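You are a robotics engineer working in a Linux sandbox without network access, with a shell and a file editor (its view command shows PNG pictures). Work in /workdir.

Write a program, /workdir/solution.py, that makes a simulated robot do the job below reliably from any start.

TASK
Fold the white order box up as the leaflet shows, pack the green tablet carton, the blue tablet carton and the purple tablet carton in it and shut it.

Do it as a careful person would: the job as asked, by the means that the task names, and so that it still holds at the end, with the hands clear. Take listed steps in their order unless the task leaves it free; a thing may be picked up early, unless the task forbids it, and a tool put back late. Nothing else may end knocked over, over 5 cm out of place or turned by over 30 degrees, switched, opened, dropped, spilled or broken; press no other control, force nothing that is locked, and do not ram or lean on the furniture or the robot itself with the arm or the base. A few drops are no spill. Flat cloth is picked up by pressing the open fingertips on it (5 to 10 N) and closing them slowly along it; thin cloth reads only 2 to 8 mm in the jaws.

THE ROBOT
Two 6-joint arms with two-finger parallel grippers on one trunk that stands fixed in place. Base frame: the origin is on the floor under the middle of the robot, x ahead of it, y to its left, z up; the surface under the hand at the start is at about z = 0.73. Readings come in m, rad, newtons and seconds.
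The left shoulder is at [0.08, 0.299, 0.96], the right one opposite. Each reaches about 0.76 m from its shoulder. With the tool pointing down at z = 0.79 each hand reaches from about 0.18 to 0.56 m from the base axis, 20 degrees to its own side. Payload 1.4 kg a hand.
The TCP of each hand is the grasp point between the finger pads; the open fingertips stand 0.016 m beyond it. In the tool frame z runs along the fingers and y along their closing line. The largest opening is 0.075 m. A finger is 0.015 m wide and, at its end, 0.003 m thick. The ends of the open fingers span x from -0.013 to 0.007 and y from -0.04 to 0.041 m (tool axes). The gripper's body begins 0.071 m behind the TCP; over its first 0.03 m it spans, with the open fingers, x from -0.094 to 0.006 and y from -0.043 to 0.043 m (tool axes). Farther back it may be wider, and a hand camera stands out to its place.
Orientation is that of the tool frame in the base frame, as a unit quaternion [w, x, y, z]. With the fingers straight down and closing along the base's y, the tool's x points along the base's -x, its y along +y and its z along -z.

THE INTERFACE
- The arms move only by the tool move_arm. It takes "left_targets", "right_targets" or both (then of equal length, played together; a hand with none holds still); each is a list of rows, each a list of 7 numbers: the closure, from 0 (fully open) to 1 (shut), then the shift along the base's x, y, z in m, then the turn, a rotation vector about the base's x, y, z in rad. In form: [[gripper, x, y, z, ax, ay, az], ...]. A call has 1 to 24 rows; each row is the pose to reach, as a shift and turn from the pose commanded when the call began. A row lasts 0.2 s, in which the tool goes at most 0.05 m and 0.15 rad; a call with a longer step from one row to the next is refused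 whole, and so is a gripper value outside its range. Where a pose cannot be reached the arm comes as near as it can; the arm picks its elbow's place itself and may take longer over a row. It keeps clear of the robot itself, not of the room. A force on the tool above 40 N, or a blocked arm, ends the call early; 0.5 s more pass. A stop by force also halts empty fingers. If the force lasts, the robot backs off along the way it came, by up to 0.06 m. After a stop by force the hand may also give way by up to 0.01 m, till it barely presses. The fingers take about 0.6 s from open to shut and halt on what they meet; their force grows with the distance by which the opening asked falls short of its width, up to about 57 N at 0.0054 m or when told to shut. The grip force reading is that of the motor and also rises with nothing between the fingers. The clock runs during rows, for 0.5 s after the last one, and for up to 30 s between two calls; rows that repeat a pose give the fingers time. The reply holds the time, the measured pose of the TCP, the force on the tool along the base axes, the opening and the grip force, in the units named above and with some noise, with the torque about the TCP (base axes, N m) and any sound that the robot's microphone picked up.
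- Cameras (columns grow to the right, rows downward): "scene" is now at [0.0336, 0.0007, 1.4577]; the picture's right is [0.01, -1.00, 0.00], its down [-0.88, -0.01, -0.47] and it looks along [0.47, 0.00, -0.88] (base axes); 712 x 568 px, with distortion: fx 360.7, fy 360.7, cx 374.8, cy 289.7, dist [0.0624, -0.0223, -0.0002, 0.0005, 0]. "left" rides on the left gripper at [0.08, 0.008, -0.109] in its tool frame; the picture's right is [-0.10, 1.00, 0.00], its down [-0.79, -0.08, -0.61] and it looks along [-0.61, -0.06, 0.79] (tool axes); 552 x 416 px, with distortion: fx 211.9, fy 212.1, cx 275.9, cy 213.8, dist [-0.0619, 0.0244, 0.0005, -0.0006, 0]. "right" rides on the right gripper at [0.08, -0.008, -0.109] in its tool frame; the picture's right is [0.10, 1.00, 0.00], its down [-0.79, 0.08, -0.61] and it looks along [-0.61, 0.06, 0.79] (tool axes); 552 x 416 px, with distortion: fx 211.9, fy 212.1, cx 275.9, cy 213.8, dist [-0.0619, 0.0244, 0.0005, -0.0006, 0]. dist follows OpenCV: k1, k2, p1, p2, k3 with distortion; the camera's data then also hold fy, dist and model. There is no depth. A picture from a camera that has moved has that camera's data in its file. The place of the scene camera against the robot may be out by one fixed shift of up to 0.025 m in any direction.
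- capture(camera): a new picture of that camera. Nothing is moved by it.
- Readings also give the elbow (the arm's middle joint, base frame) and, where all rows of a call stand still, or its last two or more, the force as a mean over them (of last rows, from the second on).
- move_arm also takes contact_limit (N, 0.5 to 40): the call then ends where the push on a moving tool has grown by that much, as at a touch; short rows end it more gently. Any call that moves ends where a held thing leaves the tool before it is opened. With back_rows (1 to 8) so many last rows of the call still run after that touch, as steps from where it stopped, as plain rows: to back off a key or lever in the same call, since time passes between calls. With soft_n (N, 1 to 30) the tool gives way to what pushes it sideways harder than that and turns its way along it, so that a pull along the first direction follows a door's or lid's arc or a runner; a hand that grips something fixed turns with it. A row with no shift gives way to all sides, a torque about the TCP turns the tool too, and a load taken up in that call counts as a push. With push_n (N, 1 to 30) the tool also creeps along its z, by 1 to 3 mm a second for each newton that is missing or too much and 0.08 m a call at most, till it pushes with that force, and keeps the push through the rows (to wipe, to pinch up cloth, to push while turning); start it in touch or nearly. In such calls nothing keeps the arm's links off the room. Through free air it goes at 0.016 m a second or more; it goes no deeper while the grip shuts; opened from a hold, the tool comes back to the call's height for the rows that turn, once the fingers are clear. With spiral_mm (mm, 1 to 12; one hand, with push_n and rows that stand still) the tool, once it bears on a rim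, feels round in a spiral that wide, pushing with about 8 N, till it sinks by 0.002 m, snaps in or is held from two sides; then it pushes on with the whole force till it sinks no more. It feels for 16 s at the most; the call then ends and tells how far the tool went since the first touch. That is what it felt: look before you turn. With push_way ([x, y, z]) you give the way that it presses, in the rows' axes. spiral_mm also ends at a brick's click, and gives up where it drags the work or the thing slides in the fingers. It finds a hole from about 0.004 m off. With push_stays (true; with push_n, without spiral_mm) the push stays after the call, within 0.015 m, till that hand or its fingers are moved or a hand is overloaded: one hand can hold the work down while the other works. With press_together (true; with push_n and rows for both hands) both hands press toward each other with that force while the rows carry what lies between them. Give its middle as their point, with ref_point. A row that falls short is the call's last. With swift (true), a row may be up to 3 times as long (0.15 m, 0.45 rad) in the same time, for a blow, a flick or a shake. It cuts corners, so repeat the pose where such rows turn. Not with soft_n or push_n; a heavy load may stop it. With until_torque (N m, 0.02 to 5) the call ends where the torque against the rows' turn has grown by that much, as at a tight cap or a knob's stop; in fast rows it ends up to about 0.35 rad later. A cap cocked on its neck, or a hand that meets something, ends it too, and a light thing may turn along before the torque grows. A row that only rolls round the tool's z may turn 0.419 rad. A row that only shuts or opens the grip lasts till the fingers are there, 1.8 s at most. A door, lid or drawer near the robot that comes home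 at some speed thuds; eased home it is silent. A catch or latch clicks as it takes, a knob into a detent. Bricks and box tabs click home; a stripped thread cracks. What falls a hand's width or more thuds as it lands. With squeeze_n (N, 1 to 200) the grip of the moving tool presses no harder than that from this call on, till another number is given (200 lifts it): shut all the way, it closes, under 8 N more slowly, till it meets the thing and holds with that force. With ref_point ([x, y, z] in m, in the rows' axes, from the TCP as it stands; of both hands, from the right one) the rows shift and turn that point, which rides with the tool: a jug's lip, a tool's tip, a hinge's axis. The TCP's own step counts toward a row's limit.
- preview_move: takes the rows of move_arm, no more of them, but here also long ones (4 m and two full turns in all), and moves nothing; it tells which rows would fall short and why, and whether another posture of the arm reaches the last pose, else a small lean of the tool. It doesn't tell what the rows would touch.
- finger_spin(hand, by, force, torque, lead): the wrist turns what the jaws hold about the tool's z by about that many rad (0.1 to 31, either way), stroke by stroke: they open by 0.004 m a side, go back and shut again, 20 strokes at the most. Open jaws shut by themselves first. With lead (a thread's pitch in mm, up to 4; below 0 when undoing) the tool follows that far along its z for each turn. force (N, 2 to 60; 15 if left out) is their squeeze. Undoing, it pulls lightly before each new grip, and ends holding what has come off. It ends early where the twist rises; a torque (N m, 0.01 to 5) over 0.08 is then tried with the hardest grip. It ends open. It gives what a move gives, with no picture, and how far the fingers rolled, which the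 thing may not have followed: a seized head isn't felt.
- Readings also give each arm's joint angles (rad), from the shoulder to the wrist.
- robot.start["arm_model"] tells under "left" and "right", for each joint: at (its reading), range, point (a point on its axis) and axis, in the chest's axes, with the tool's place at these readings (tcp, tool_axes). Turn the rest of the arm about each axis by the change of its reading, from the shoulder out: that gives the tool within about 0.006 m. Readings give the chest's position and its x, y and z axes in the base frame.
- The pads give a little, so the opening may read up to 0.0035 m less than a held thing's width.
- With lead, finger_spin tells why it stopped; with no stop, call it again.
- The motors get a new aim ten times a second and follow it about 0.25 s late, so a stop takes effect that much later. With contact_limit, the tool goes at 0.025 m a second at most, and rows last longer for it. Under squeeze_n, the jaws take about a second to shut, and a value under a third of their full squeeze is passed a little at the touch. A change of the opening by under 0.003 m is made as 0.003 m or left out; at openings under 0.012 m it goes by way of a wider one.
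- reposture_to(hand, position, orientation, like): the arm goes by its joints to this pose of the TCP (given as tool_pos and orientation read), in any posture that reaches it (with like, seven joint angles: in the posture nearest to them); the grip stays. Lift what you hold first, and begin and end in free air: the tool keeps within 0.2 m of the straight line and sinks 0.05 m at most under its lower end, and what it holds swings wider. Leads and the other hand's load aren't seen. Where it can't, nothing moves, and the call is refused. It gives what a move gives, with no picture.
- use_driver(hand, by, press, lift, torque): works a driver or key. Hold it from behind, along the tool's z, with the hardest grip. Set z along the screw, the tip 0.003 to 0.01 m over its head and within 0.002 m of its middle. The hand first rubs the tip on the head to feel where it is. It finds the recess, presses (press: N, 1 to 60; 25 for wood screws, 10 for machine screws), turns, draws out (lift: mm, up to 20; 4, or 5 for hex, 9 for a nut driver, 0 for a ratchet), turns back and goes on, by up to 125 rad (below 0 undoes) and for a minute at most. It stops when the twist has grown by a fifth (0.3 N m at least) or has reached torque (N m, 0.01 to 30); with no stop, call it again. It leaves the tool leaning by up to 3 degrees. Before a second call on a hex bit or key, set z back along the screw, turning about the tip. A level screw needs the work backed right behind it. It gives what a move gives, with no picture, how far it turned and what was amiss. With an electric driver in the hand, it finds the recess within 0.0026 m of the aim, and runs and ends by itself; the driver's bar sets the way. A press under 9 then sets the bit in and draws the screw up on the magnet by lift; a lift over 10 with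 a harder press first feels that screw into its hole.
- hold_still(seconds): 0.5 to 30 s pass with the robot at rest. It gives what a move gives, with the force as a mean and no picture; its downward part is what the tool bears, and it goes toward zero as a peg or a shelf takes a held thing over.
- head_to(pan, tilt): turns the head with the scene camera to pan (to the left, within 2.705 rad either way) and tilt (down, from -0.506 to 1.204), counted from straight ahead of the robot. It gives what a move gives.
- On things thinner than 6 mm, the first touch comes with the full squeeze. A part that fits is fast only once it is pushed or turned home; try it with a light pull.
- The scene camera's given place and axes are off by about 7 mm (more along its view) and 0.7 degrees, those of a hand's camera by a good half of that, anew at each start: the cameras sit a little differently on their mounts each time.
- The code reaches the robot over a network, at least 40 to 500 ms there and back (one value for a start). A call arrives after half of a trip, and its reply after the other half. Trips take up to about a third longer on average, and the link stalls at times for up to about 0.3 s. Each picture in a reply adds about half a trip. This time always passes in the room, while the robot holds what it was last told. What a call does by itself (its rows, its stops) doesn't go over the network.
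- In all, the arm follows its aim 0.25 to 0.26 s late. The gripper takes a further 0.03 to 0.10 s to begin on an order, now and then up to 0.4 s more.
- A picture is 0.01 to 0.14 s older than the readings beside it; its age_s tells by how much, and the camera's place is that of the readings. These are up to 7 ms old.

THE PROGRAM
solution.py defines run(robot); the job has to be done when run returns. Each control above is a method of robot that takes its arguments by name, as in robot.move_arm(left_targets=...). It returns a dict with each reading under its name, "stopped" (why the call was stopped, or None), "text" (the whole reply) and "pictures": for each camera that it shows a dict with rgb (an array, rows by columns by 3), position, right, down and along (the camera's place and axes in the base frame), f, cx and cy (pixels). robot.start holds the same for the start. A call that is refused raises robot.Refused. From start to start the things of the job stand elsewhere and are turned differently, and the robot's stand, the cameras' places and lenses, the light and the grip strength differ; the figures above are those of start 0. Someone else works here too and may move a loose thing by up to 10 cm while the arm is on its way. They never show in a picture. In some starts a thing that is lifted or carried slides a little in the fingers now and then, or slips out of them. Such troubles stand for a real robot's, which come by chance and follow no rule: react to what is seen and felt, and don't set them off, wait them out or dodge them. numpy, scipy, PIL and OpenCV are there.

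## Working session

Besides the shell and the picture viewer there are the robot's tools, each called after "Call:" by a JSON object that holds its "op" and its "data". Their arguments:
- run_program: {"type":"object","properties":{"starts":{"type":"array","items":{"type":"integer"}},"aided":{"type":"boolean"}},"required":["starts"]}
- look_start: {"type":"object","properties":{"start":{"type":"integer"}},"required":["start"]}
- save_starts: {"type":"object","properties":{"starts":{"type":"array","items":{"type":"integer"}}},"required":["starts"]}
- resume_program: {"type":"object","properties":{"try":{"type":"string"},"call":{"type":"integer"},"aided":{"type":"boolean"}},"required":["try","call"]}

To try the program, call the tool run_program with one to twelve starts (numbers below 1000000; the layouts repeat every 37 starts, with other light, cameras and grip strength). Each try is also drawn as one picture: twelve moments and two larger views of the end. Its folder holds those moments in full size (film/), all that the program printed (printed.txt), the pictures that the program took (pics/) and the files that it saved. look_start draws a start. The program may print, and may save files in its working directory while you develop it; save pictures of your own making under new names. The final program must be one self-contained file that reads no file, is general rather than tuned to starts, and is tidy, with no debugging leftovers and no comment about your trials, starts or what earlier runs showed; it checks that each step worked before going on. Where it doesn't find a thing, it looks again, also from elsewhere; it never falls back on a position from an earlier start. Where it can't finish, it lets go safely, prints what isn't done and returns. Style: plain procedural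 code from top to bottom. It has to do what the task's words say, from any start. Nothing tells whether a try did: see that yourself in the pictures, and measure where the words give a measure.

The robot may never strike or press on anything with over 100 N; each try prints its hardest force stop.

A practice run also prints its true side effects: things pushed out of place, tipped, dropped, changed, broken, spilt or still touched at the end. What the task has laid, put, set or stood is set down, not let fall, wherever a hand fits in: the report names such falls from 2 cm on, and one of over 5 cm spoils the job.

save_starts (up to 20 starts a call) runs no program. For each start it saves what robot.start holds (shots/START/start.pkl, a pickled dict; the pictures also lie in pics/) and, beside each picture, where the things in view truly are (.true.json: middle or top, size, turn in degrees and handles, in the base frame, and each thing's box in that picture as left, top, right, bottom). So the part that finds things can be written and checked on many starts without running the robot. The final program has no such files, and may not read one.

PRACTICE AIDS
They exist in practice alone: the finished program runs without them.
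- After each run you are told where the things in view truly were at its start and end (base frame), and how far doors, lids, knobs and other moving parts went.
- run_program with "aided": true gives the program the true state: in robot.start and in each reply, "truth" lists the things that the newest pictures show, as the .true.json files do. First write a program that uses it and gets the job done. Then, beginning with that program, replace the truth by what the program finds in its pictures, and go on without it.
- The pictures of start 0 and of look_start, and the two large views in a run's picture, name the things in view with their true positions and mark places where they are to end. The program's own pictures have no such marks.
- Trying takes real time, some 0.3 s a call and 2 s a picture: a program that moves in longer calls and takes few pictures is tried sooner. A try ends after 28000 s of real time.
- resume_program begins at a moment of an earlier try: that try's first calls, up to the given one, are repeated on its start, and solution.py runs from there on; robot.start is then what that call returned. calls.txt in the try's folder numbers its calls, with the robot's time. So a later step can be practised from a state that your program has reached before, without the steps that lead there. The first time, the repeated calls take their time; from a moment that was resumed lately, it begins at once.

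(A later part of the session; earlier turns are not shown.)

```bash
cd /workdir && cat c1.py
```

```text
"""Fold the white order box, pack the three tablet cartons in it and shut it."""
import re
from contextlib import suppress
from types import SimpleNamespace

import cv2
import numpy as np
from scipy import ndimage, sparse
from scipy.sparse.csgraph import dijkstra
from scipy.spatial.transform import Rotation

S = SimpleNamespace()          # everything that the program knows at the moment
HANDS = ('left', 'right')
TABLE = 0.73
UP = np.array([0, 0, 1.0])


class Stuck(Exception):
    """The job can't go on; the text says what isn't done."""


class Halted(Exception):
    """A move ended before its last waypoint."""


class Moved(Exception):
    """A thing isn't where it was, so the plan has to be made anew."""


def sind(a):
    return np.sin(np.radians(a))


def cosd(a):
    return np.cos(np.radians(a))


def dot(a, b):
    return (a * b).sum(-1)


def turn(vector):
    return Rotation.from_rotvec(vector).as_matrix()


def turn_vector(R):
    return Rotation.from_matrix(R).as_rotvec()


def about(axis, degrees):
    return turn(np.multiply.outer(np.radians(degrees), axis))


def wrap(degrees):
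    return (degrees + 180) % 360 - 180


def other(hand):
    return HANDS[1 - HANDS.index(hand)]


# ---------------------------------------------------------------- the arms

SHOULDER = {'left': np.array([0.06, 0.3, 0.96]), 'right': np.array([0.06, -0.3, 0.96])}
UPPER_ARM, FOREARM, ELBOW_BEND, HAND_LINK = 0.264, np.hypot(0.06, 0.245), np.arctan2(0.06, 0.245), 0.074
WRIST = np.array([0.044, 0, 0.1662])       # from the wrist to the TCP, tool axes
TIP = np.array([0, 0, 0.016])
DOWN = np.diag([-1.0, 1, -1])
JOINT_LOW = np.array([-2.5, -1.536, 0.3, -1.536, -1.536, -2.06])
JOINT_HIGH = np.array([2.5, 2.06, 3.05, 1.536, 1.536, 2.06])
JOINT_STIFFNESS = np.array([80, 80, 80, 10, 10, 10.0])
FARTHEST_LEAD = 0.095                      # an arm that stays farther behind its command counts as blocked
OPEN = 75.0                                # jaw openings are in mm


def joints_for(hand, p, R):
    """The six joint angles that put the TCP at p, R (any number of poses at once)."""
    z = R[..., 2]
    wrist = p - R @ WRIST - SHOULDER[hand]
    swing = np.arctan2(wrist[..., 1], wrist[..., 0])
    out = np.stack([np.cos(swing), np.sin(swing), 0 * swing], -1)
    pitch = np.arctan2(dot(z, out), z[..., 2]) % (2 * np.pi)
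    axis = np.cos(pitch)[..., None] * out - np.sin(pitch)[..., None] * UP
    far = dot(wrist, out) - 0.02 - HAND_LINK * np.sin(pitch)
    high = wrist[..., 2] - HAND_LINK * np.cos(pitch)
    bend = np.arccos(np.clip((far ** 2 + high ** 2 - UPPER_ARM ** 2 - FOREARM ** 2) / (2 * UPPER_ARM * FOREARM), -1, 1))
    lift = np.arctan2(far, high) - np.arctan2(FOREARM * np.sin(bend), UPPER_ARM + FOREARM * np.cos(bend))
    elbow = bend + ELBOW_BEND
    sideways = -np.arcsin(np.clip(dot(z, np.cross(UP, out)), -1, 1))
    roll = np.arctan2(dot(R[..., 0], np.cross(z, axis)), dot(R[..., 0], axis))
    return np.stack([swing, lift, elbow, pitch - lift - elbow, sideways, roll], -1)


def pose_for(hand, q):
    """The TCP's position, axes and Jacobian at the joint angles q."""
    q = np.moveaxis(q, -1, 0)[..., None]
    out = np.concatenate([np.cos(q[0]), np.sin(q[0]), 0 * q[0]], -1)
    side = np.cross(UP, out)
    pitch = q[1] + q[2] + q[3]
    upper, fore, link, axis = (np.sin(a) * out + np.cos(a) * UP
                               for a in (q[1], q[1] + q[2] - ELBOW_BEND, pitch, pitch + np.pi / 2))
    z = np.cos(q[4]) * link - np.sin(q[4]) * side
    x = np.cos(q[5]) * axis + np.sin(q[5]) * np.cross(z, axis)
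    R = np.stack([x, np.cross(z, x), z], -1)
    points = SHOULDER[hand] + np.cumsum([0 * out, 0.02 * out, UPPER_ARM * upper, FOREARM * fore, HAND_LINK * link, 0 * out], 0)
    p = points[5] + R @ WRIST
    axes = np.array([UP + 0 * out, side, side, side, axis, z])
    return p, R, np.moveaxis(np.concatenate([np.cross(axes, p - points), axes], -1), 0, -1)


def give(hand, q, load):
    """How far the soft joints yield when the tool pushes with the load (force and torque)."""
    return (load[..., None] * pose_for(hand, q)[2]).sum(-2) / JOINT_STIFFNESS


def joint_margin(q):
    return np.minimum((q - JOINT_LOW) * [1, 1, 0.25, 1, 1, 1], JOINT_HIGH - q).min(-1)


def spheres(hand, p, R, jaws=OPEN):
    """Centres and radii of spheres that cover the fingers (the first six), the hand and the forearm."""
    y = jaws / 2000
    own = [(x, s * (y + dy), z, r) for x, dy, z, r in
           ((-0.001, 0.002, 0.009, 0.008), (-0.012, 0.005, -0.015, 0.016), (-0.028, 0.004, -0.05, 0.028)) for s in (1, -1)]
    own += [(x, s * 0.02, -0.09, 0.032) for x in (-0.068, -0.02) for s in (1, -1)]
    own = np.array(own + [(-0.044, 0, -0.125, 0.036), (-0.044, 0, -0.166, 0.04), (0.085, 0, -0.118, 0.032), (0.035, 0, -0.115, 0.022)])
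    centres = p[..., None, :] + np.einsum('...ij,kj->...ki', R, own[:, :3])
    q = joints_for(hand, p, R)
    out = np.stack([np.cos(q[..., 0]), np.sin(q[..., 0]), 0 * q[..., 0]], -1)
    pitch = q[..., 1:4].sum(-1)
    link, axis, fore = (np.sin(a)[..., None] * out + np.cos(a)[..., None] * UP
                        for a in (pitch, pitch + np.pi / 2, q[..., 1] + q[..., 2] - ELBOW_BEND))
    wrist = centres[..., 11, :]
    arm = [wrist - 0.04 * axis] + [wrist - HAND_LINK * link - back * fore for back in (0, 0.06, 0.12, 0.18)]
    return np.concatenate([centres, np.stack(arm, -2)], -2), np.r_[own[:, 3], 0.038, 0.042, 0.04, 0.04, 0.04]


def gap(first, second):
    (a, ra), (b, rb) = first, second
    return (np.linalg.norm(a[..., :, None, :] - b[..., None, :, :], axis=-1) - ra[:, None] - rb).min((-1, -2))


def read_pose(hand):
    R = Rotation.from_quat(np.roll(S.reply[hand + '_orientation'], -1)).as_matrix()
    return np.array(S.reply[hand + '_tool_pos']), R


def read_joints(hand):
    return joints_for(hand, *read_pose(hand))


def joint_error(hand):
    """How far the joints truly are from their readings, as far as the pictures have told."""
    return S.mean[ARM[hand]].reshape(2, 6).sum(0)


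def pose(hand):
    return pose_for(hand, read_joints(hand) + joint_error(hand))[:2]


def opening(hand):
    return S.reply[hand + '_grip_width'] * 1000


def waypoint(point, R, jaws, force=(0, 0, 0), at=TIP):
    """The tool's point `at` is to be at `point` and to push with `force` there."""
    lever = R @ at
    return SimpleNamespace(p=point - lever, R=R, jaws=jaws, load=np.r_[force, np.cross(lever, force)])


def changed(w, **new):
    return SimpleNamespace(**{**vars(w), **new})


def forget_aim(hand):
    S.sent[hand] = read_pose(hand)
    S.last_q[hand] = read_joints(hand)
    p, R = pose(hand)
    S.aim[hand] = changed(S.aim[hand], p=p, R=R, load=np.zeros(6))


def steps_between(a, b, count):
    swing = turn_vector(b.R @ a.R.T)
    return [changed(b, p=a.p + (b.p - a.p) * k, R=turn(swing * k) @ a.R, load=a.load + (b.load - a.load) * k)
            for k in np.arange(1, count + 1) / count]


def step_count(a, b, step, swing, push=np.inf):
    load = np.linalg.norm((b.load - a.load) * [1, 1, 0.6, 10, 10, 10])
    return 1 + int(max(np.linalg.norm(b.p - a.p) / step, np.linalg.norm(turn_vector(b.R @ a.R.T)) / swing, load / push))


def command_for(hand, w):
    """The pose to ask for so that the soft joints bring the tool to w and push as w says."""
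    q = joints_for(hand, w.p, w.R) - joint_error(hand)
    S.heading[hand] = np.clip(S.heading[hand] + (q - S.last_q[hand]) / 0.001, -1, 1)
    S.last_q[hand] = q
    sag, friction = S.lag[hand].T
    lead = give(hand, q, w.load)
    lead *= FARTHEST_LEAD / max(np.linalg.norm(pose_for(hand, q)[2][:3] @ lead), FARTHEST_LEAD)
    q = q + sag + friction * S.heading[hand] + lead
    p, R = pose_for(hand, np.clip(q, JOINT_LOW + 0.005, JOINT_HIGH - 0.005))[:2]
    return changed(w, p=p, R=R, aim=w)


def learn_lag(hand, before):
    """After a free move: update each joint's sag and friction from how far it stayed behind."""
    q, asked = read_joints(hand), joints_for(hand, *S.sent[hand])
    for j, heading in enumerate(S.heading[hand]):
        P = S.lag_cov[hand][j] = S.lag_cov[hand][j] + np.diag([0.0015, 0.001]) ** 2
        if abs(heading) > 0.99 and ((q[j] - before[j]) * heading > 0.002 or (S.last_q[hand][j] - q[j]) * heading > 0):
            H = np.array([1, heading])
            gain = P @ H / (H @ P @ H + 0.002 ** 2)
            S.lag[hand][j] = np.clip(S.lag[hand][j] + gain * (asked[j] - q[j] - H @ S.lag[hand][j]), [-0.025, 0], [0.025, 0.035])
            S.lag_cov[hand][j] = P - np.outer(gain, H @ P)


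def rows_for(hand, path, step, swing):
    """The poses to ask for on the way through the waypoints; each knows the waypoints that are still to come."""
    aim, rows = S.aim[hand], [changed(S.aim[hand], p=S.sent[hand][0], R=S.sent[hand][1])]
    for i, target in enumerate(path):
        for w in steps_between(aim, target, step_count(aim, target, step, swing, 4)):
            asked = changed(command_for(hand, w), to_come=path[i:])
            rows += steps_between(rows[-1], asked, step_count(rows[-1], asked, 0.048, 0.145))
        aim = target
    return rows[1:]


def go(hand, *path, step=0.025, swing=0.1, free=False, **options):
    """Lead a hand through the waypoints; `free` says that it touches nothing and may fall short on the way."""
    before, rows, breaks = read_joints(hand), rows_for(hand, path, step, swing), 0
    while rows:
        call, rows, (p, R) = rows[:24], rows[24:], S.sent[hand]
        targets = [np.r_[np.clip(1 - w.jaws / OPEN, 0, 1), w.p - p, turn_vector(w.R @ R.T)].tolist() for w in call]
        S.reply = S.robot.move_arm(**{hand + '_targets': targets}, **options)
        S.clicks += S.reply['text'].count('click')
        S.sent[hand], S.aim[hand] = (call[-1].p, call[-1].R), call[-1].aim
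        stop = S.reply['stopped']
        if stop or 'out of reach' in S.reply['text']:
            holding, breaks = S.aim[other(hand)], breaks + 1
            for each in HANDS if stop else [hand]:
                forget_aim(each)
            if stop and 'left the tool' in stop and call[-1].jaws > 0 and breaks < 4:
                # Card that only lay between the open jaws has slid on: both hands take up their work again.
                rows = call[int(re.search(r'\d+', stop)[0]) - 1:]
                if holding.load.any():
                    go(other(hand), holding)
            elif stop or not free or breaks > 3:
                raise Halted(stop or 'out of reach')
            rows = rows and rows_for(hand, rows[0].to_come, step, swing)
    if free and not breaks and read_joints(hand)[2] > 0.8:
        learn_lag(hand, before)


def wait(seconds=0.5):
    S.reply = S.robot.hold_still(seconds=seconds)
    S.clicks += S.reply['text'].count('click')


def settle(hand, tolerance=0.0015):
    """Take out what the joints' friction left of the last free move."""
    for _ in range(2):
        if np.linalg.norm(pose(hand)[0] - S.aim[hand].p) > tolerance:
            S.last_q[hand] = read_joints(hand)
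            go(hand, S.aim[hand], free=True)


def raised(w, height, **new):
    return changed(w, p=w.p + height * UP, load=np.zeros(6), **new)


def come_down(hand, *path):
    """A free move that ends close over something: the last stretch is slow, so that a touch is soft."""
    go(hand, *path[:-1], raised(path[-1], 0.016), free=True)
    settle(hand, 0.004)
    go(hand, path[-1], step=0.007, free=True)
```

```bash
cd /workdir && cat c2.py
```

```text
# ---------------------------------------------------------------- the box's shape

def mirrored(outline):
    return [(-x, y) for x, y in outline[::-1]]


def symmetric(half):
    return half + mirrored(half)


CARD = 0.003
SIDE = [(86.5, -53.3), (127.2, -53.3), (127.2, 53.3), (86.5, 53.3)]
FRONT_EAR = [(88.7, -53.3), (88.7, -105.5), (115, -105.5), (125, -86), (125, -53.3)]
BACK_EAR = [(125.2, 53.3), (125.2, 79), (115, 99.3), (88.9, 99.3), (88.9, 53.3)]
WING = [(82, 101), (88, 102.7), (94, 106.3), (101, 113.7), (108.5, 125), (115, 139), (115, 179.3), (82, 192.3)]
SLOT = [(29.4, -52), (29.4, -48), (65, -48), (65, -52)]
SLOTS = [SLOT, mirrored(SLOT)]
# Each panel on the flat blank (mm; x to the box's right, y toward the lid):
# what it hangs on, a point of its crease, the way from the crease into it, and its outline.
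PANELS = {
    'floor': (None, (0, 0), (0, 1), symmetric([(86.5, -56.5), (86.5, 56.5)])),
    'right side': ('floor', (86.5, 0), (1, 0), SIDE),
    'left side': ('floor', (-86.5, 0), (-1, 0), mirrored(SIDE)),
    'right front ear': ('right side', (107, -53.3), (0, -1), FRONT_EAR),
    'left front ear': ('left side', (-107, -53.3), (0, -1), mirrored(FRONT_EAR)),
    'right back ear': ('right side', (107, 53.3), (0, 1), BACK_EAR),
    'left back ear': ('left side', (-107, 53.3), (0, 1), mirrored(BACK_EAR)),
    'front wall': ('floor', (0, -56.5), (0, -1), symmetric([(86.5, -97.6), (86.5, -56.5)])),
    'wall top': ('front wall', (0, -97.6), (0, -1), symmetric([(83.3, -104.4), (83.3, -97.6)])),
    'inner wall': ('wall top', (0, -104.4), (0, -1), symmetric(
        [(29.5, -142.2), (31, -145.3), (63.5, -145.3), (65, -142.2), (80.5, -142.2), (83.2, -104.4)])),
    'back wall': ('floor', (0, 56.5), (0, 1), symmetric([(86.5, 56.5), (86.5, 96.5), (82, 97.6)])),
    'lid': ('back wall', (0, 97.6), (0, 1), symmetric([(82, 97.6), (82, 199), (76.5, 200.6)])),
    'right lid wing': ('lid', (82, 159), (1, 0), WING),
    'left lid wing': ('lid', (-82, 159), (-1, 0), mirrored(WING)),
    'lid flap': ('lid', (0, 200.6), (0, 1), symmetric([(76.5, 200.6), (65.5, 233.3)])),
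}
NAMES = list(PANELS)

# One Kalman filter holds the box (x, y, turn and the 14 fold angles), the error of the scene camera
# and, for each arm, the lasting and the momentary errors of its joints.
BOX, SCENE = slice(0, 17), slice(17, 23)
ARM = {'left': slice(23, 35), 'right': slice(35, 47)}
FOLD = {name: 2 + i for i, name in enumerate(NAMES) if i}


def angle(name):
    return S.mean[FOLD[name]]


def expect(index, value, spread):
    """Replace what the filter holds at index by a new guess."""
    index = np.arange(len(S.mean))[index].reshape(-1)
    S.mean[index] = value
    S.cov[index, :] = S.cov[:, index] = 0
    S.cov[index, index] = np.square(spread)


def loosen(shift, degrees):
    """The box may have slid by about so much."""
    S.cov[:3, :3] += np.diag([shift, shift, degrees]) ** 2


def apart(first, second):
    """How far two places (x, y, turn) differ, a turn counting as its way at 0.1 m."""
    return np.hypot(np.linalg.norm(first[:2] - second[:2]), 0.1 * np.radians(wrap(first[2] - second[2])))


def on_box(box, x, y, z):
    """The point that lies x, y mm from the middle of the box's floor and z mm over the table."""
    return np.array([box[0], box[1], TABLE]) + about(UP, box[2]) @ np.array([x, y, z]) / 1000


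def panel_frames(box):
    """For each panel, the turn and the shift that take the flat blank to where it is."""
    R, t = [about(UP, box[2])], [np.array([box[0], box[1], TABLE + CARD / 2])]
    for fold, (parent, crease, (x, y), _) in zip(box[3:], list(PANELS.values())[1:]):
        j, crease = NAMES.index(parent), np.array([*crease, 0]) / 1000
        K = np.array([[0, 0, -x], [0, 0, -y], [x, y, 0]])
        F = np.eye(3) + sind(fold) * K + (1 - cosd(fold)) * K @ K
        R.append(R[j] @ F)
        t.append(t[j] + R[j] @ (crease - F @ crease))
    return np.array(R), np.array(t)


def panel_corners(box):
    return [np.c_[np.array(panel[3]) / 1000, np.zeros(len(panel[3]))] @ R.T + t
            for panel, R, t in zip(PANELS.values(), *panel_frames(box))]


def cut_edge_points():
    """Points along all cut edges of the blank: panel number, x, y and the outward direction."""
    points = []
    for k, panel in enumerate(PANELS.values()):
        others = [np.float32(PANELS[name][3]) for name in NAMES if name != NAMES[k]]
        for outline in [panel[3]] + (SLOTS if k == 0 else []):
            for a, b in zip(np.array(outline, float), np.roll(outline, -1, 0)):
                length = np.linalg.norm(b - a)
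                out = (b - a)[::-1] * [1, -1] / length
                count = int(length / 4 + 0.5)
                for p in a + np.outer((np.arange(count) + 0.5) / count, b - a):
                    if all(cv2.pointPolygonTest(o, tuple(p + 0.7 * out), False) <= 0 for o in others):
                        points.append((k, *p / 1000, *out))
    return np.array(points)


EDGE = cut_edge_points()
OWNER = EDGE[:, 0].astype(int)


def inside(outline, p):
    a = np.array(outline) / 1000
    b = np.roll(a, -1, 0)
    x, y = p[:, :1], p[:, 1:2]
    crossing = a[:, 0] + (y - a[:, 1]) * (b[:, 0] - a[:, 0]) / (b[:, 1] - a[:, 1] + 1e-12)
    return (((a[:, 1] > y) != (b[:, 1] > y)) & (x < crossing)).sum(1) % 2 == 1


def ray_hits(eye, points, R, t):
    """For each panel, where the rays from the eye to the points meet it: 1 at the point, inf if missed."""
    hits = np.full((len(R), len(points)), np.inf)
    for k, panel in enumerate(PANELS.values()):
        start, way = (eye - t[k]) @ R[k], (points - eye) @ R[k]
        share = (np.sign(start[2]) * CARD / 2 - start[2]) / (way[:, 2] + 1e-12)
        p = start + share[:, None] * way
        met = (share > 0) & inside(panel[3], p)
        if k == 0:
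            met &= ~inside(SLOTS[0], p) & ~inside(SLOTS[1], p)
        hits[k, met] = share[met]
    return hits


# ---------------------------------------------------------------- pictures

def project(view, points):
    d = (points - view.at) @ view.R
    x, y = np.moveaxis(d[..., :2] / np.maximum(d[..., 2:], 1e-3), -1, 0)
    k1, k2, p1, p2, k3 = view.dist
    r = np.minimum(x * x + y * y, 3)
    s = 1 + r * (k1 + r * (k2 + r * k3))
    uv = np.stack([x * s + 2 * p1 * x * y + p2 * (r + 2 * x * x), y * s + p1 * (r + 2 * y * y) + 2 * p2 * x * y], -1)
    return uv * view.focal + view.middle


def sample(image, uv):
    flat = np.clip(uv.reshape(-1, uv.shape[-2], 2), -9999, 9999).astype(np.float32)
    return cv2.remap(image, flat[..., 0], flat[..., 1], cv2.INTER_LINEAR).reshape(uv.shape[:-1] + image.shape[2:])


def nudged(view, nudge):
    R = turn(nudge[3:])
    return changed(view, at=view.pivot + nudge[:3] + R @ (view.at - view.pivot), R=R @ view.R, pivot=view.pivot + nudge[:3])


def develop(picture):
    """A picture as brightness, warmth of colour and a mask of what the dark robot doesn't hide."""
    u, _, v = np.linalg.svd(np.array([picture['right'], picture['down'], picture['along']], float).T)
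    rgb = cv2.GaussianBlur(picture['rgb'].astype(np.float32), (0, 0), 0.7) + 6
    light = np.log(rgb.mean(2))
    dark = cv2.morphologyEx(np.uint8(light < np.percentile(light, 90) - 0.95), cv2.MORPH_OPEN, np.ones((5, 5)))
    at = np.array(picture['position'], float)
    return SimpleNamespace(at=at, pivot=at, R=u @ v, dist=picture['dist'], focal=np.array([picture['f'], picture['fy']]),
                           middle=np.array([picture['cx'], picture['cy']]), rgb=rgb, light=light,
                           warm=np.log(rgb[..., 0] / rgb[..., 2]), seen=1 - np.float32(cv2.dilate(dark, np.ones((7, 7)))))


# The outline of a fingertip as its hand's camera sees it: a point (mm; y from the pad outward)
# and a direction out of the finger, in tool axes.
FINGERTIP = np.array([(x, 0.3, z, 0, -1, 0) for x, z in ((4, 16), (1, 16), (-2, 16), (-4.5, 16), (-7.5, 14), (-10, 11.5))]
                     + [(7, y, z, 0, 1, 0.3) for y, z in ((2.8, 13), (3.4, 10), (4.1, 6), (4.8, 2), (5.6, -3), (6.6, -8))]
                     + [(6.6, 1.7, 15.4, 0.8, 0, 0.6)] * 3) / 1000
MOUNT_SHIFTS = np.stack(np.meshgrid(*[np.arange(-9, 9.1, 0.6) / 1000] * 3), -1).reshape(-1, 3)


def mount_shift(hand, view, p, R):
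    """Where the camera truly sits on the hand (read at p, R), from where its pictures show the open fingertips."""
    if opening(hand) > OPEN - 0.5 and S.mount_looks[hand] < 8:
        tips = np.vstack([(FINGERTIP + [0, OPEN / 2000, 0, 0, 0, 0]) * [1, s, 1, 1, s, 1] for s in (1, -1)])
        outside, within = (sample(view.light, project(view, (tips[:, :3] + s * tips[:, 3:] - MOUNT_SHIFTS[:, None]) @ R.T + p))
                           for s in (0.9, -0.9))
        S.mount_score[hand] += np.clip(outside - within, -1, 1).sum(1)
        S.mount_looks[hand] += 1
    score = S.mount_score[hand] / max(S.mount_looks[hand], 1) - dot(MOUNT_SHIFTS, MOUNT_SHIFTS) / 0.015 ** 2
    weight = np.exp((score - score.max()) * 2)
    return weight @ MOUNT_SHIFTS / weight.sum()


def picture(camera):
    """A new picture, placed as well as is known, and how the filter's state moves that camera."""
    wait()
    view = develop(S.robot.capture(camera=camera)['pictures'][camera])
    link = np.zeros((23, len(S.mean)))
    link[:17, BOX] = np.eye(17)
    if camera == 'scene':
        link[17:, SCENE] = np.eye(6)
        return changed(nudged(view, S.mean[SCENE]), link=link, camera=camera)
    p, R = read_pose(camera)
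    mount_at, mount_R = S.mount.setdefault(camera, ((view.at - p) @ R, R.T @ view.R))
    R = view.R @ mount_R.T
    p = view.at - R @ mount_at
    mount_at = mount_at + mount_shift(camera, view, p, R)
    expect(slice(ARM[camera].start + 6, ARM[camera].stop), 0, np.radians([0.15, 0.15, 0.2, 0.35, 0.35, 0.3]))
    p, R, J = pose_for(camera, joints_for(camera, p, R) + joint_error(camera))
    link[17:, ARM[camera]] = np.hstack([J, J])
    return changed(view, at=p + R @ mount_at, pivot=p, R=R @ mount_R, link=link, camera=camera)


def visible(view, points):
    d = (points - view.at) @ view.R
    return (np.hypot(d[..., 0], d[..., 1]) < 1.7 * d[..., 2]) & (sample(view.seen, project(view, points)) > 0.99)


def ground_grid(centre, reach, step):
    x, y = np.meshgrid(*[c + np.arange(-round(reach / step), round(reach / step) + 1) * step for c in centre[:2]], indexing='ij')
    return np.stack([x, y, np.full_like(x, TABLE)], -1)


def add_whiteness(view, box):
    """Rate each pixel from 0 (as warm as the table, or dark) to 1 (as neutral as the card)."""
    ground = ground_grid(box, 0.26, 0.008).reshape(-1, 3)
    ground = ground[visible(view, ground) & (np.hypot(*(ground[:, :2] - box[:2]).T) < 0.26)]
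    if len(ground) < 50:
        view.white = 0 * view.light
        return
    warm, light = (sample(image, project(view, ground)) for image in (view.warm, view.light))
    bright = light > np.percentile(light, 90) - 0.5
    table = np.percentile(warm[bright], 93)
    for _ in range(3):
        table = np.median(warm[bright & (warm > table - 0.09)])
    card = bright & (warm < table - 0.13) & (warm > table - 0.42)
    card = np.median(warm[card]) if card.sum() > 20 else table - 0.25
    lit = np.clip((view.light - np.percentile(light, 80) + 1.1) / 0.5, 0, 1)
    view.white = np.float32(np.clip((table - view.warm) / (table - card), 0, 1) * lit)
    view.levels = table, card


def edge_places(box, face):
    R, t = panel_frames(box)
    return np.einsum('nij,nj->ni', R[OWNER], np.c_[EDGE[:, 1:3], face * CARD / 2]) + t[OWNER]


def contour(view, box):
    """The cut edges as the view would show them: pixel, direction across and how much each counts."""
    R, t = panel_frames(box)
    face = np.sign(dot(view.at - t, R[:, :, 2]))[OWNER]
    points = edge_places(box, face)
    normal = R[OWNER, :, 2]
    out = np.einsum('nij,nj->ni', R[OWNER, :, :2], EDGE[:, 3:])
    uv = project(view, points)
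    along = project(view, points + 0.001 * np.cross(normal, out)) - uv
    size = np.linalg.norm(along, axis=1)
    across = along[:, ::-1] * [1, -1] / (size[:, None] + 1e-9)
    spread = dot(project(view, points + 0.001 * out) - uv, across)
    across *= np.sign(spread)[:, None]
    beside = points + out * (0.0015 / np.maximum(abs(spread), 0.3))[:, None]
    hits = ray_hits(view.at, np.vstack([points, beside]), R, t)
    hits[np.tile(OWNER, 2), np.arange(2 * len(points))] = np.inf
    before, behind = hits.min(0).reshape(2, -1)
    cut_shows = dot(project(view, points - (face * CARD)[:, None] * normal) - uv, across) > 0.8
    weight = ((before > 0.985) & visible(view, points)) * np.minimum(size * 4, 3) / 3
    return SimpleNamespace(uv=uv, across=across, face=face, weight=weight, plain=np.isinf(behind) | cut_shows)


def edge_strength(view, edges, reach, span):
    """How much the picture looks like each edge at each offset across it."""
    offsets = np.arange(-reach - span, reach + span + 0.01, 0.5)
    lines = edges.uv[:, None] + offsets[:, None] * edges.across[:, None]
    m = int(2 * span)
    kernel = np.r_[np.ones(m), 0, -np.ones(m)][None] / m
    white, light = (cv2.filter2D(sample(image, lines), -1, kernel)[:, m:-m] for image in (view.white, view.light))
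    clear = cv2.erode(np.float32(sample(view.seen, lines) > 0.99), np.ones((1, 2 * m + 1)))[:, m:-m]
    shade = np.where(edges.plain, 0.5, 1)[:, None] * np.minimum(abs(light) * 4, 0.6)
    return offsets[m:-m], np.maximum(white, shade) * clear


def agreement(view, box, reach=1):
    """For each edge point, its weight and how well the picture bears it out."""
    edges = contour(view, box)
    return edges.weight, np.minimum(edge_strength(view, edges, reach, 1.5)[1].max(1), 0.5) * 2


def fit(view, guess, prior, reaches):
    """Pull the box and the camera (17 + 6 numbers) from the guess onto the edges in the picture."""
    start = np.r_[S.mean[BOX], np.zeros(6)]
    state = np.r_[guess, np.zeros(23 - len(guess))]
    probes = np.r_[1e-4, 1e-4, np.full(15, 0.05), np.full(3, 1e-4), np.full(3, 5e-4)]
    for reach in reaches:
        edges = contour(nudged(view, state[17:]), state[BOX])
        offsets, strength = edge_strength(view, edges, reach, max(1.5, reach // 5))
        J = np.stack([dot(project(nudged(view, s[17:]), edge_places(s[BOX], edges.face)) - edges.uv, edges.across)
                      for s in state + np.diag(probes)], 1) / probes
        change = np.zeros(23)
        for width in np.maximum(reach * np.array([0.7, 0.5, 0.35, 0.25]), 0.8):
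            vote = np.maximum(strength - 0.12, 0) ** 2 * np.exp(-0.5 * ((offsets - (J @ change)[:, None]) / width) ** 2)
            total = vote.sum(1)
            weighted = J.T * edges.weight * total / (total + 0.15) / (width ** 2 + 1) / 3
            information = weighted @ J
            pull = np.linalg.solve(np.eye(23) + information @ prior,
                                   weighted @ (vote @ offsets / (total + 1e-9) + J @ (state - start)))
            change = start + prior @ pull - state
        state = state + change
    weight, match = agreement(nudged(view, state[17:]), state[BOX])
    return SimpleNamespace(state=state, pull=pull, information=information, quality=weight @ match / (weight.sum() + 10),
                           score=weight @ (match - 0.4))


def search(view, reach, turns):
    """The poses near the expected one at which the box's outline covers the white on the table, the best first."""
    step, box = 0.004, S.mean[BOX]
    ground = ground_grid(box, reach + 0.28, step)
    footing = look_up(S.footing, ground)
    white = np.float32((2 * sample(view.white, project(view, ground)) - 1) * visible(view, ground))
    white[(footing < 0) & (white > 0)] = 0
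    found = []
    for degrees in turns:
        turned = box + degrees * np.eye(17)[2]
        shape = np.zeros((141, 141), np.uint8)
        for corners in panel_corners(turned):
            shadow = view.at + (corners - view.at) * (view.at[2] - TABLE) / np.maximum(view.at[2] - corners[:, 2:], 0.02)
            cv2.fillPoly(shape, [np.int32(((shadow[:, 1::-1] - box[1::-1]) / step + 70) * 16)], 1, shift=4)
        rim = np.ones((7, 7))
        pattern = 2.0 * shape - cv2.dilate(shape, rim) - 0.7 * cv2.erode(shape, rim)
        scores = cv2.matchTemplate(white, np.float32(pattern), cv2.TM_CCORR)
        shift = np.array(np.unravel_index(scores.argmax(), scores.shape)) - (len(scores) - 1) / 2
        found.append((scores.max(), turned + np.r_[shift * step, np.zeros(15)]))
    poses = []
    for _, guess in sorted(found, key=lambda each: -each[0]):
        if all(apart(guess, each) > 0.02 for each in poses):
            poses.append(guess)
    return poses


def scan(view, box, index, values):
    """The box with one fold set to the value that the picture bears out best."""
    boxes = np.tile(box, (len(values), 1))
    boxes[:, index] = values
    return boxes[np.argmax([weight @ (match - 0.4) for weight, match in (agreement(view, each, 2) for each in boxes)])]


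def believe(view, result):
    """Take a fit into the filter; gives the view with its camera put right."""
    spread = S.cov @ view.link.T
    S.mean = S.mean + spread @ result.pull
    S.cov = S.cov - spread @ np.linalg.solve(np.eye(23) + result.information @ view.link @ spread, result.information) @ spread.T
    S.cov = (S.cov + S.cov.T) / 2
    if view.camera != 'scene':
        p, R = pose(view.camera)
        S.aim[view.camera] = changed(S.aim[view.camera], p=p, R=R)
    return nudged(view, result.state[17:])


def refit(view, guess, prior, unsure):
    """Fit the box from a guess, trying each fold in `unsure` all through its range."""
    result = fit(view, guess, prior, (12, 8, 4, 3, 2))
    for name, (low, high) in unsure.items():
        box = scan(nudged(view, result.state[17:]), result.state[BOX], FOLD[name], np.arange(low, high + 1, 3))
        result = fit(view, np.r_[box, result.state[17:]], prior, (6, 4, 3, 2))
    return result


def look(view, unsure=None, reach=0.12, turns=range(-40, 41, 4)):
    """Update the box from a picture; `unsure` names folds with the range in which each may lie.

    Gives the view, or None if the box isn't seen within the reach and the turns of where it was expected.
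    """
    unsure = unsure or {}
    loosen(0.0005, 0.2)
    S.cov[3:17, 3:17] += np.diag(S.mean[3:17] > 3) * 0.7 ** 2
    for name in unsure:
        expect(FOLD[name], angle(name), 30)
    add_whiteness(view, S.mean[BOX])
    prior = view.link @ S.cov @ view.link.T
    result = max((refit(view, guess, prior, unsure) for guess in (S.mean[BOX], search(view, 0.03, range(-12, 13, 3))[0])),
                 key=lambda each: each.score)
    wide, doubtful = np.diag(np.r_[0.1, 0.1, 30, np.zeros(20)]) ** 2, result.quality < 0.6
    others = [refit(view, guess, prior + wide, unsure) for guess in search(view, reach, turns)[:4 if doubtful else 1]
              if doubtful or apart(guess, result.state) > 0.015]
    moved = max(others or [result], key=lambda each: each.score)
    if moved.quality > 0.54 and moved.score > 1.15 * max(result.score, 0) + 5:
        loosen(0.1, 30)
        result = moved
    S.quality = result.quality  #dev
    return believe(view, result) if result.quality > 0.5 else None
```

```bash
cd /workdir && cat c3.py
```

```text
# ---------------------------------------------------------------- the cartons in a picture

# The colours of the cartons' bands, the table and the card against the white of a label (logs of red, green and blue).
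BANDS = {'green': (-0.78, -0.32, -0.61), 'blue': (-0.8, -0.53, -0.21), 'purple': (-0.4, -0.8, -0.57)}
BEIGE, CARD_WHITE = (-0.28, -0.34, -0.49), (-0.2, -0.2, -0.24)
CARTON_TOP = 0.017


def tone(log_rgb):
    """A colour with most of its brightness taken out."""
    return np.float32(log_rgb - 0.75 * np.mean(log_rgb, -1, keepdims=True))


def carton_pattern(name, ground, window, degrees, slant, step):
    """How the carton shows on the plane of its top (half band, half label, with its sides), and which part counts."""
    pattern, mask = np.array(ground), False
    for depth, colour in ((1, (-0.6, -0.62, -0.66)), (0.5, np.add(BANDS[name], -0.4)), (0, None)):
        x, y = np.moveaxis(((window - depth * slant) @ about(UP, degrees))[..., :2] * 1000, -1, 0)
        within = np.minimum(36 - abs(x), 20 - abs(y))
        on, band = (np.clip(0.5 + mm / step / 1000, 0, 1)[..., None] for mm in (within, y))
        pattern = (1 - on) * pattern + on * (colour if depth else band * BANDS[name])
        mask = mask | (within > -7 + 4 * depth)
    return tone(pattern), np.float32(mask)


def in_box_frame(place):
    """A place (x, y, turn) as seen from the box, in mm and degrees."""
    return np.r_[(place[:2] - S.mean[:2]) @ about(UP, S.mean[2])[:2, :2] * 1000, wrap(place[2] - S.mean[2])]


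def over_box(place):
    x, y, _ = in_box_frame(place)
    return abs(x) < 90 and -100 < y < 200


def match_carton(view, name, centre, reach, turns, step):
    """How well, and where near the centre (x, y, turn), the picture shows the carton."""
    top = ground_grid(centre, reach + 0.06, step) + CARTON_TOP * UP
    image = sample(tone(np.log(view.rgb)), project(view, top))
    window = ground_grid((0, 0), 0.06, step)
    edge = len(window) // 2
    slant = np.clip((view.at - np.r_[centre[:2], 0]) / (view.at[2] - TABLE), -1.3, 1.3) * CARTON_TOP
    ground = CARD_WHITE if reach < 0.05 and over_box(centre) else BEIGE
    best = (-1, centre)
    for degrees in centre[2] + np.array(turns):
        pattern, mask = carton_pattern(name, ground, window, degrees, slant, step)
        pattern = (pattern - pattern[mask > 0].mean(0)) * mask[..., None]
        sums = cv2.filter2D(image, -1, mask)
        spread = cv2.filter2D(dot(image, image), -1, mask) - dot(sums, sums) / mask.sum()
        scores = 2 * cv2.matchTemplate(image, pattern, cv2.TM_CCORR) / (spread[edge:-edge, edge:-edge] + np.square(pattern).sum())
        i, j = np.unravel_index(scores.argmax(), scores.shape)
        if scores[i, j] > best[0]:
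            best = (scores[i, j], np.r_[top[i + edge, j + edge, :2], degrees])
    return best


def band_shows(view, name, place):
    """Whether a band of the carton's colour lies at the place, with its label beside it and an end either way."""
    patch = ground_grid((0, 0), 0.004, 0.002).reshape(-1, 3) + (CARTON_TOP - TABLE) * UP
    band, *round_it = (sample(np.log(view.rgb), project(view, on_box(place, x, y, 0) + patch * [long, 1, 1] @ about(UP, place[2]).T)).mean(0)
                       for x, y, long in ((0, 10, 7), (0, -10, 7), (52, 10, 1), (-52, 10, 1)))
    hue, contrast = BANDS[name] - np.mean(BANDS[name]), band - round_it
    hue, contrast = hue / np.linalg.norm(hue), contrast - contrast.mean(1, keepdims=True)
    return (contrast @ hue).min() > 0.1 and contrast[0] @ hue > 0.85 * np.linalg.norm(contrast[0])


def find_carton(view, name, place, reach, swing=180):
    """The carton's place (x, y, turn) within a reach and a swing of the given one, or None."""
    least = 0.65 if reach > 0.05 else 0.5
    for reach, swing, degrees, step in ((reach, swing, 15, 0.004), (0.024, swing, 10, 0.003), (0.005, 7, 2, 0.001)):
        score, place = match_carton(view, name, place, reach, range(-swing, swing + 1, degrees), step)
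    S.quality = score  #dev
    return place if score > least and band_shows(view, name, place) else None


# ---------------------------------------------------------------- the table and what stands on it

CELL = 0.01
GROUND = ground_grid((0.35, 0), 0.75, CELL)
HEIGHTS = np.arange(30) * CELL
TALLEST = 0.145                   # how tall a thing is taken to be if no table shows behind it


def cell_of(points):
    return (points[..., :2] - GROUND[0, 0, :2]) / CELL


def look_up(field, points):
    """The value of a map of the table (or of the room over it) at the points."""
    cells = np.concatenate([cell_of(points), (points[..., 2:3] - TABLE) / CELL][:field.ndim - 1], -1)
    return ndimage.map_coordinates(field, np.moveaxis(cells, -1, 0), order=1, mode='nearest')


def hull(cells):
    return cv2.fillConvexPoly(np.zeros(cells.shape, np.uint8), cv2.convexHull(np.argwhere(cells.T)), 1) > 0


def grown(cells, by):
    return ndimage.distance_transform_edt(~cells) <= by / CELL


def covered_by(outlines):
    cells = np.zeros(GROUND.shape[:2], np.uint8)
    for corners in outlines:
        cv2.fillPoly(cells, [np.int32(cell_of(corners)[:, ::-1] * 16)], 1, shift=4)
    return cells > 0


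def carton_corners(place):
    return np.array([on_box(place, x, y, 0) for x, y in ((36, 20), (-36, 20), (-36, -20), (36, -20))])


def survey(view):
    """From a scene picture: how far each place is from the table's edge, and from what may stand on the table."""
    known = grown(covered_by(panel_corners(S.mean[BOX])), 0.015)
    for place in S.cartons.values():
        known |= grown(covered_by([carton_corners(place)]), 0.02)
    uv = project(view, GROUND)
    colour = sample(np.log(cv2.blur(view.rgb, (3, 3))), uv)
    warm = colour[..., 0] - colour[..., 2]
    near = grown(known, 0.05) & ~known
    off = colour - np.median(colour[near & (warm > np.percentile(warm[near], 85) - 0.06)], 0)
    lighter, tinted = off.mean(-1), np.linalg.norm(off - off.mean(-1, keepdims=True), axis=-1)
    seamless = cv2.morphologyEx(view.light, cv2.MORPH_CLOSE, np.ones((5, 5)))
    rough = sample(cv2.morphologyEx(seamless, cv2.MORPH_GRADIENT, np.ones((5, 5))), uv)
    beige = visible(view, GROUND) & (tinted < 0.055) & (abs(lighter + 0.15) < 0.6)
    parts = ndimage.label(ndimage.binary_opening(beige & (rough < 0.15) | known, np.ones((3, 3))))[0]
    table = np.isin(parts, parts[known & (parts > 0)]) & ~known
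    table = ndimage.binary_closing(table | known & hull(table & near), np.ones((2, 2)))
    foot = view.at * [1, 1, 0]
    along_rays = np.array([look_up(np.float32(table), foot + (GROUND - foot) * share) > 0.5 for share in np.arange(0.5, 1, 0.02)])
    things = ndimage.binary_opening(~table & ~known & hull(table) & along_rays.any(0), np.ones((2, 2)))
    hidden = np.array([look_up(np.float32(table | known), foot + (GROUND - foot) / (1 - z / (view.at[2] - TABLE))) < 0.5 for z in HEIGHTS])
    solid = np.moveaxis(things & np.logical_and.accumulate(hidden), 0, -1) & (HEIGHTS < TALLEST)
    solid[..., :4] |= ndimage.binary_opening(~table & ~known & ((lighter > 0.03) | (tinted > 0.3)) & (GROUND[..., 0] > 0.25), np.ones((3, 3)))[..., None]
    S.room = np.float32(ndimage.distance_transform_edt(~solid) - 0.5) * CELL
    S.footing = np.float32(ndimage.distance_transform_edt(table) - ndimage.distance_transform_edt(~table)) * CELL - CELL / 2
    S.dbg = table, solid.sum(-1)  #dev


def carton_distance(points):
    """How far the points are from the nearest carton that lies on the table."""
    distance = np.full(points.shape[:-1], 1.0)
    for place in S.cartons.values():
        beyond = abs((points - on_box(place, 0, 0, 0)) @ about(UP, place[2])) - [0.036, 0.02, CARTON_TOP]
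        distance = np.minimum(distance, np.linalg.norm(np.maximum(beyond, 0), axis=-1) + np.minimum(beyond[..., :2].max(-1), 0))
    return distance
```

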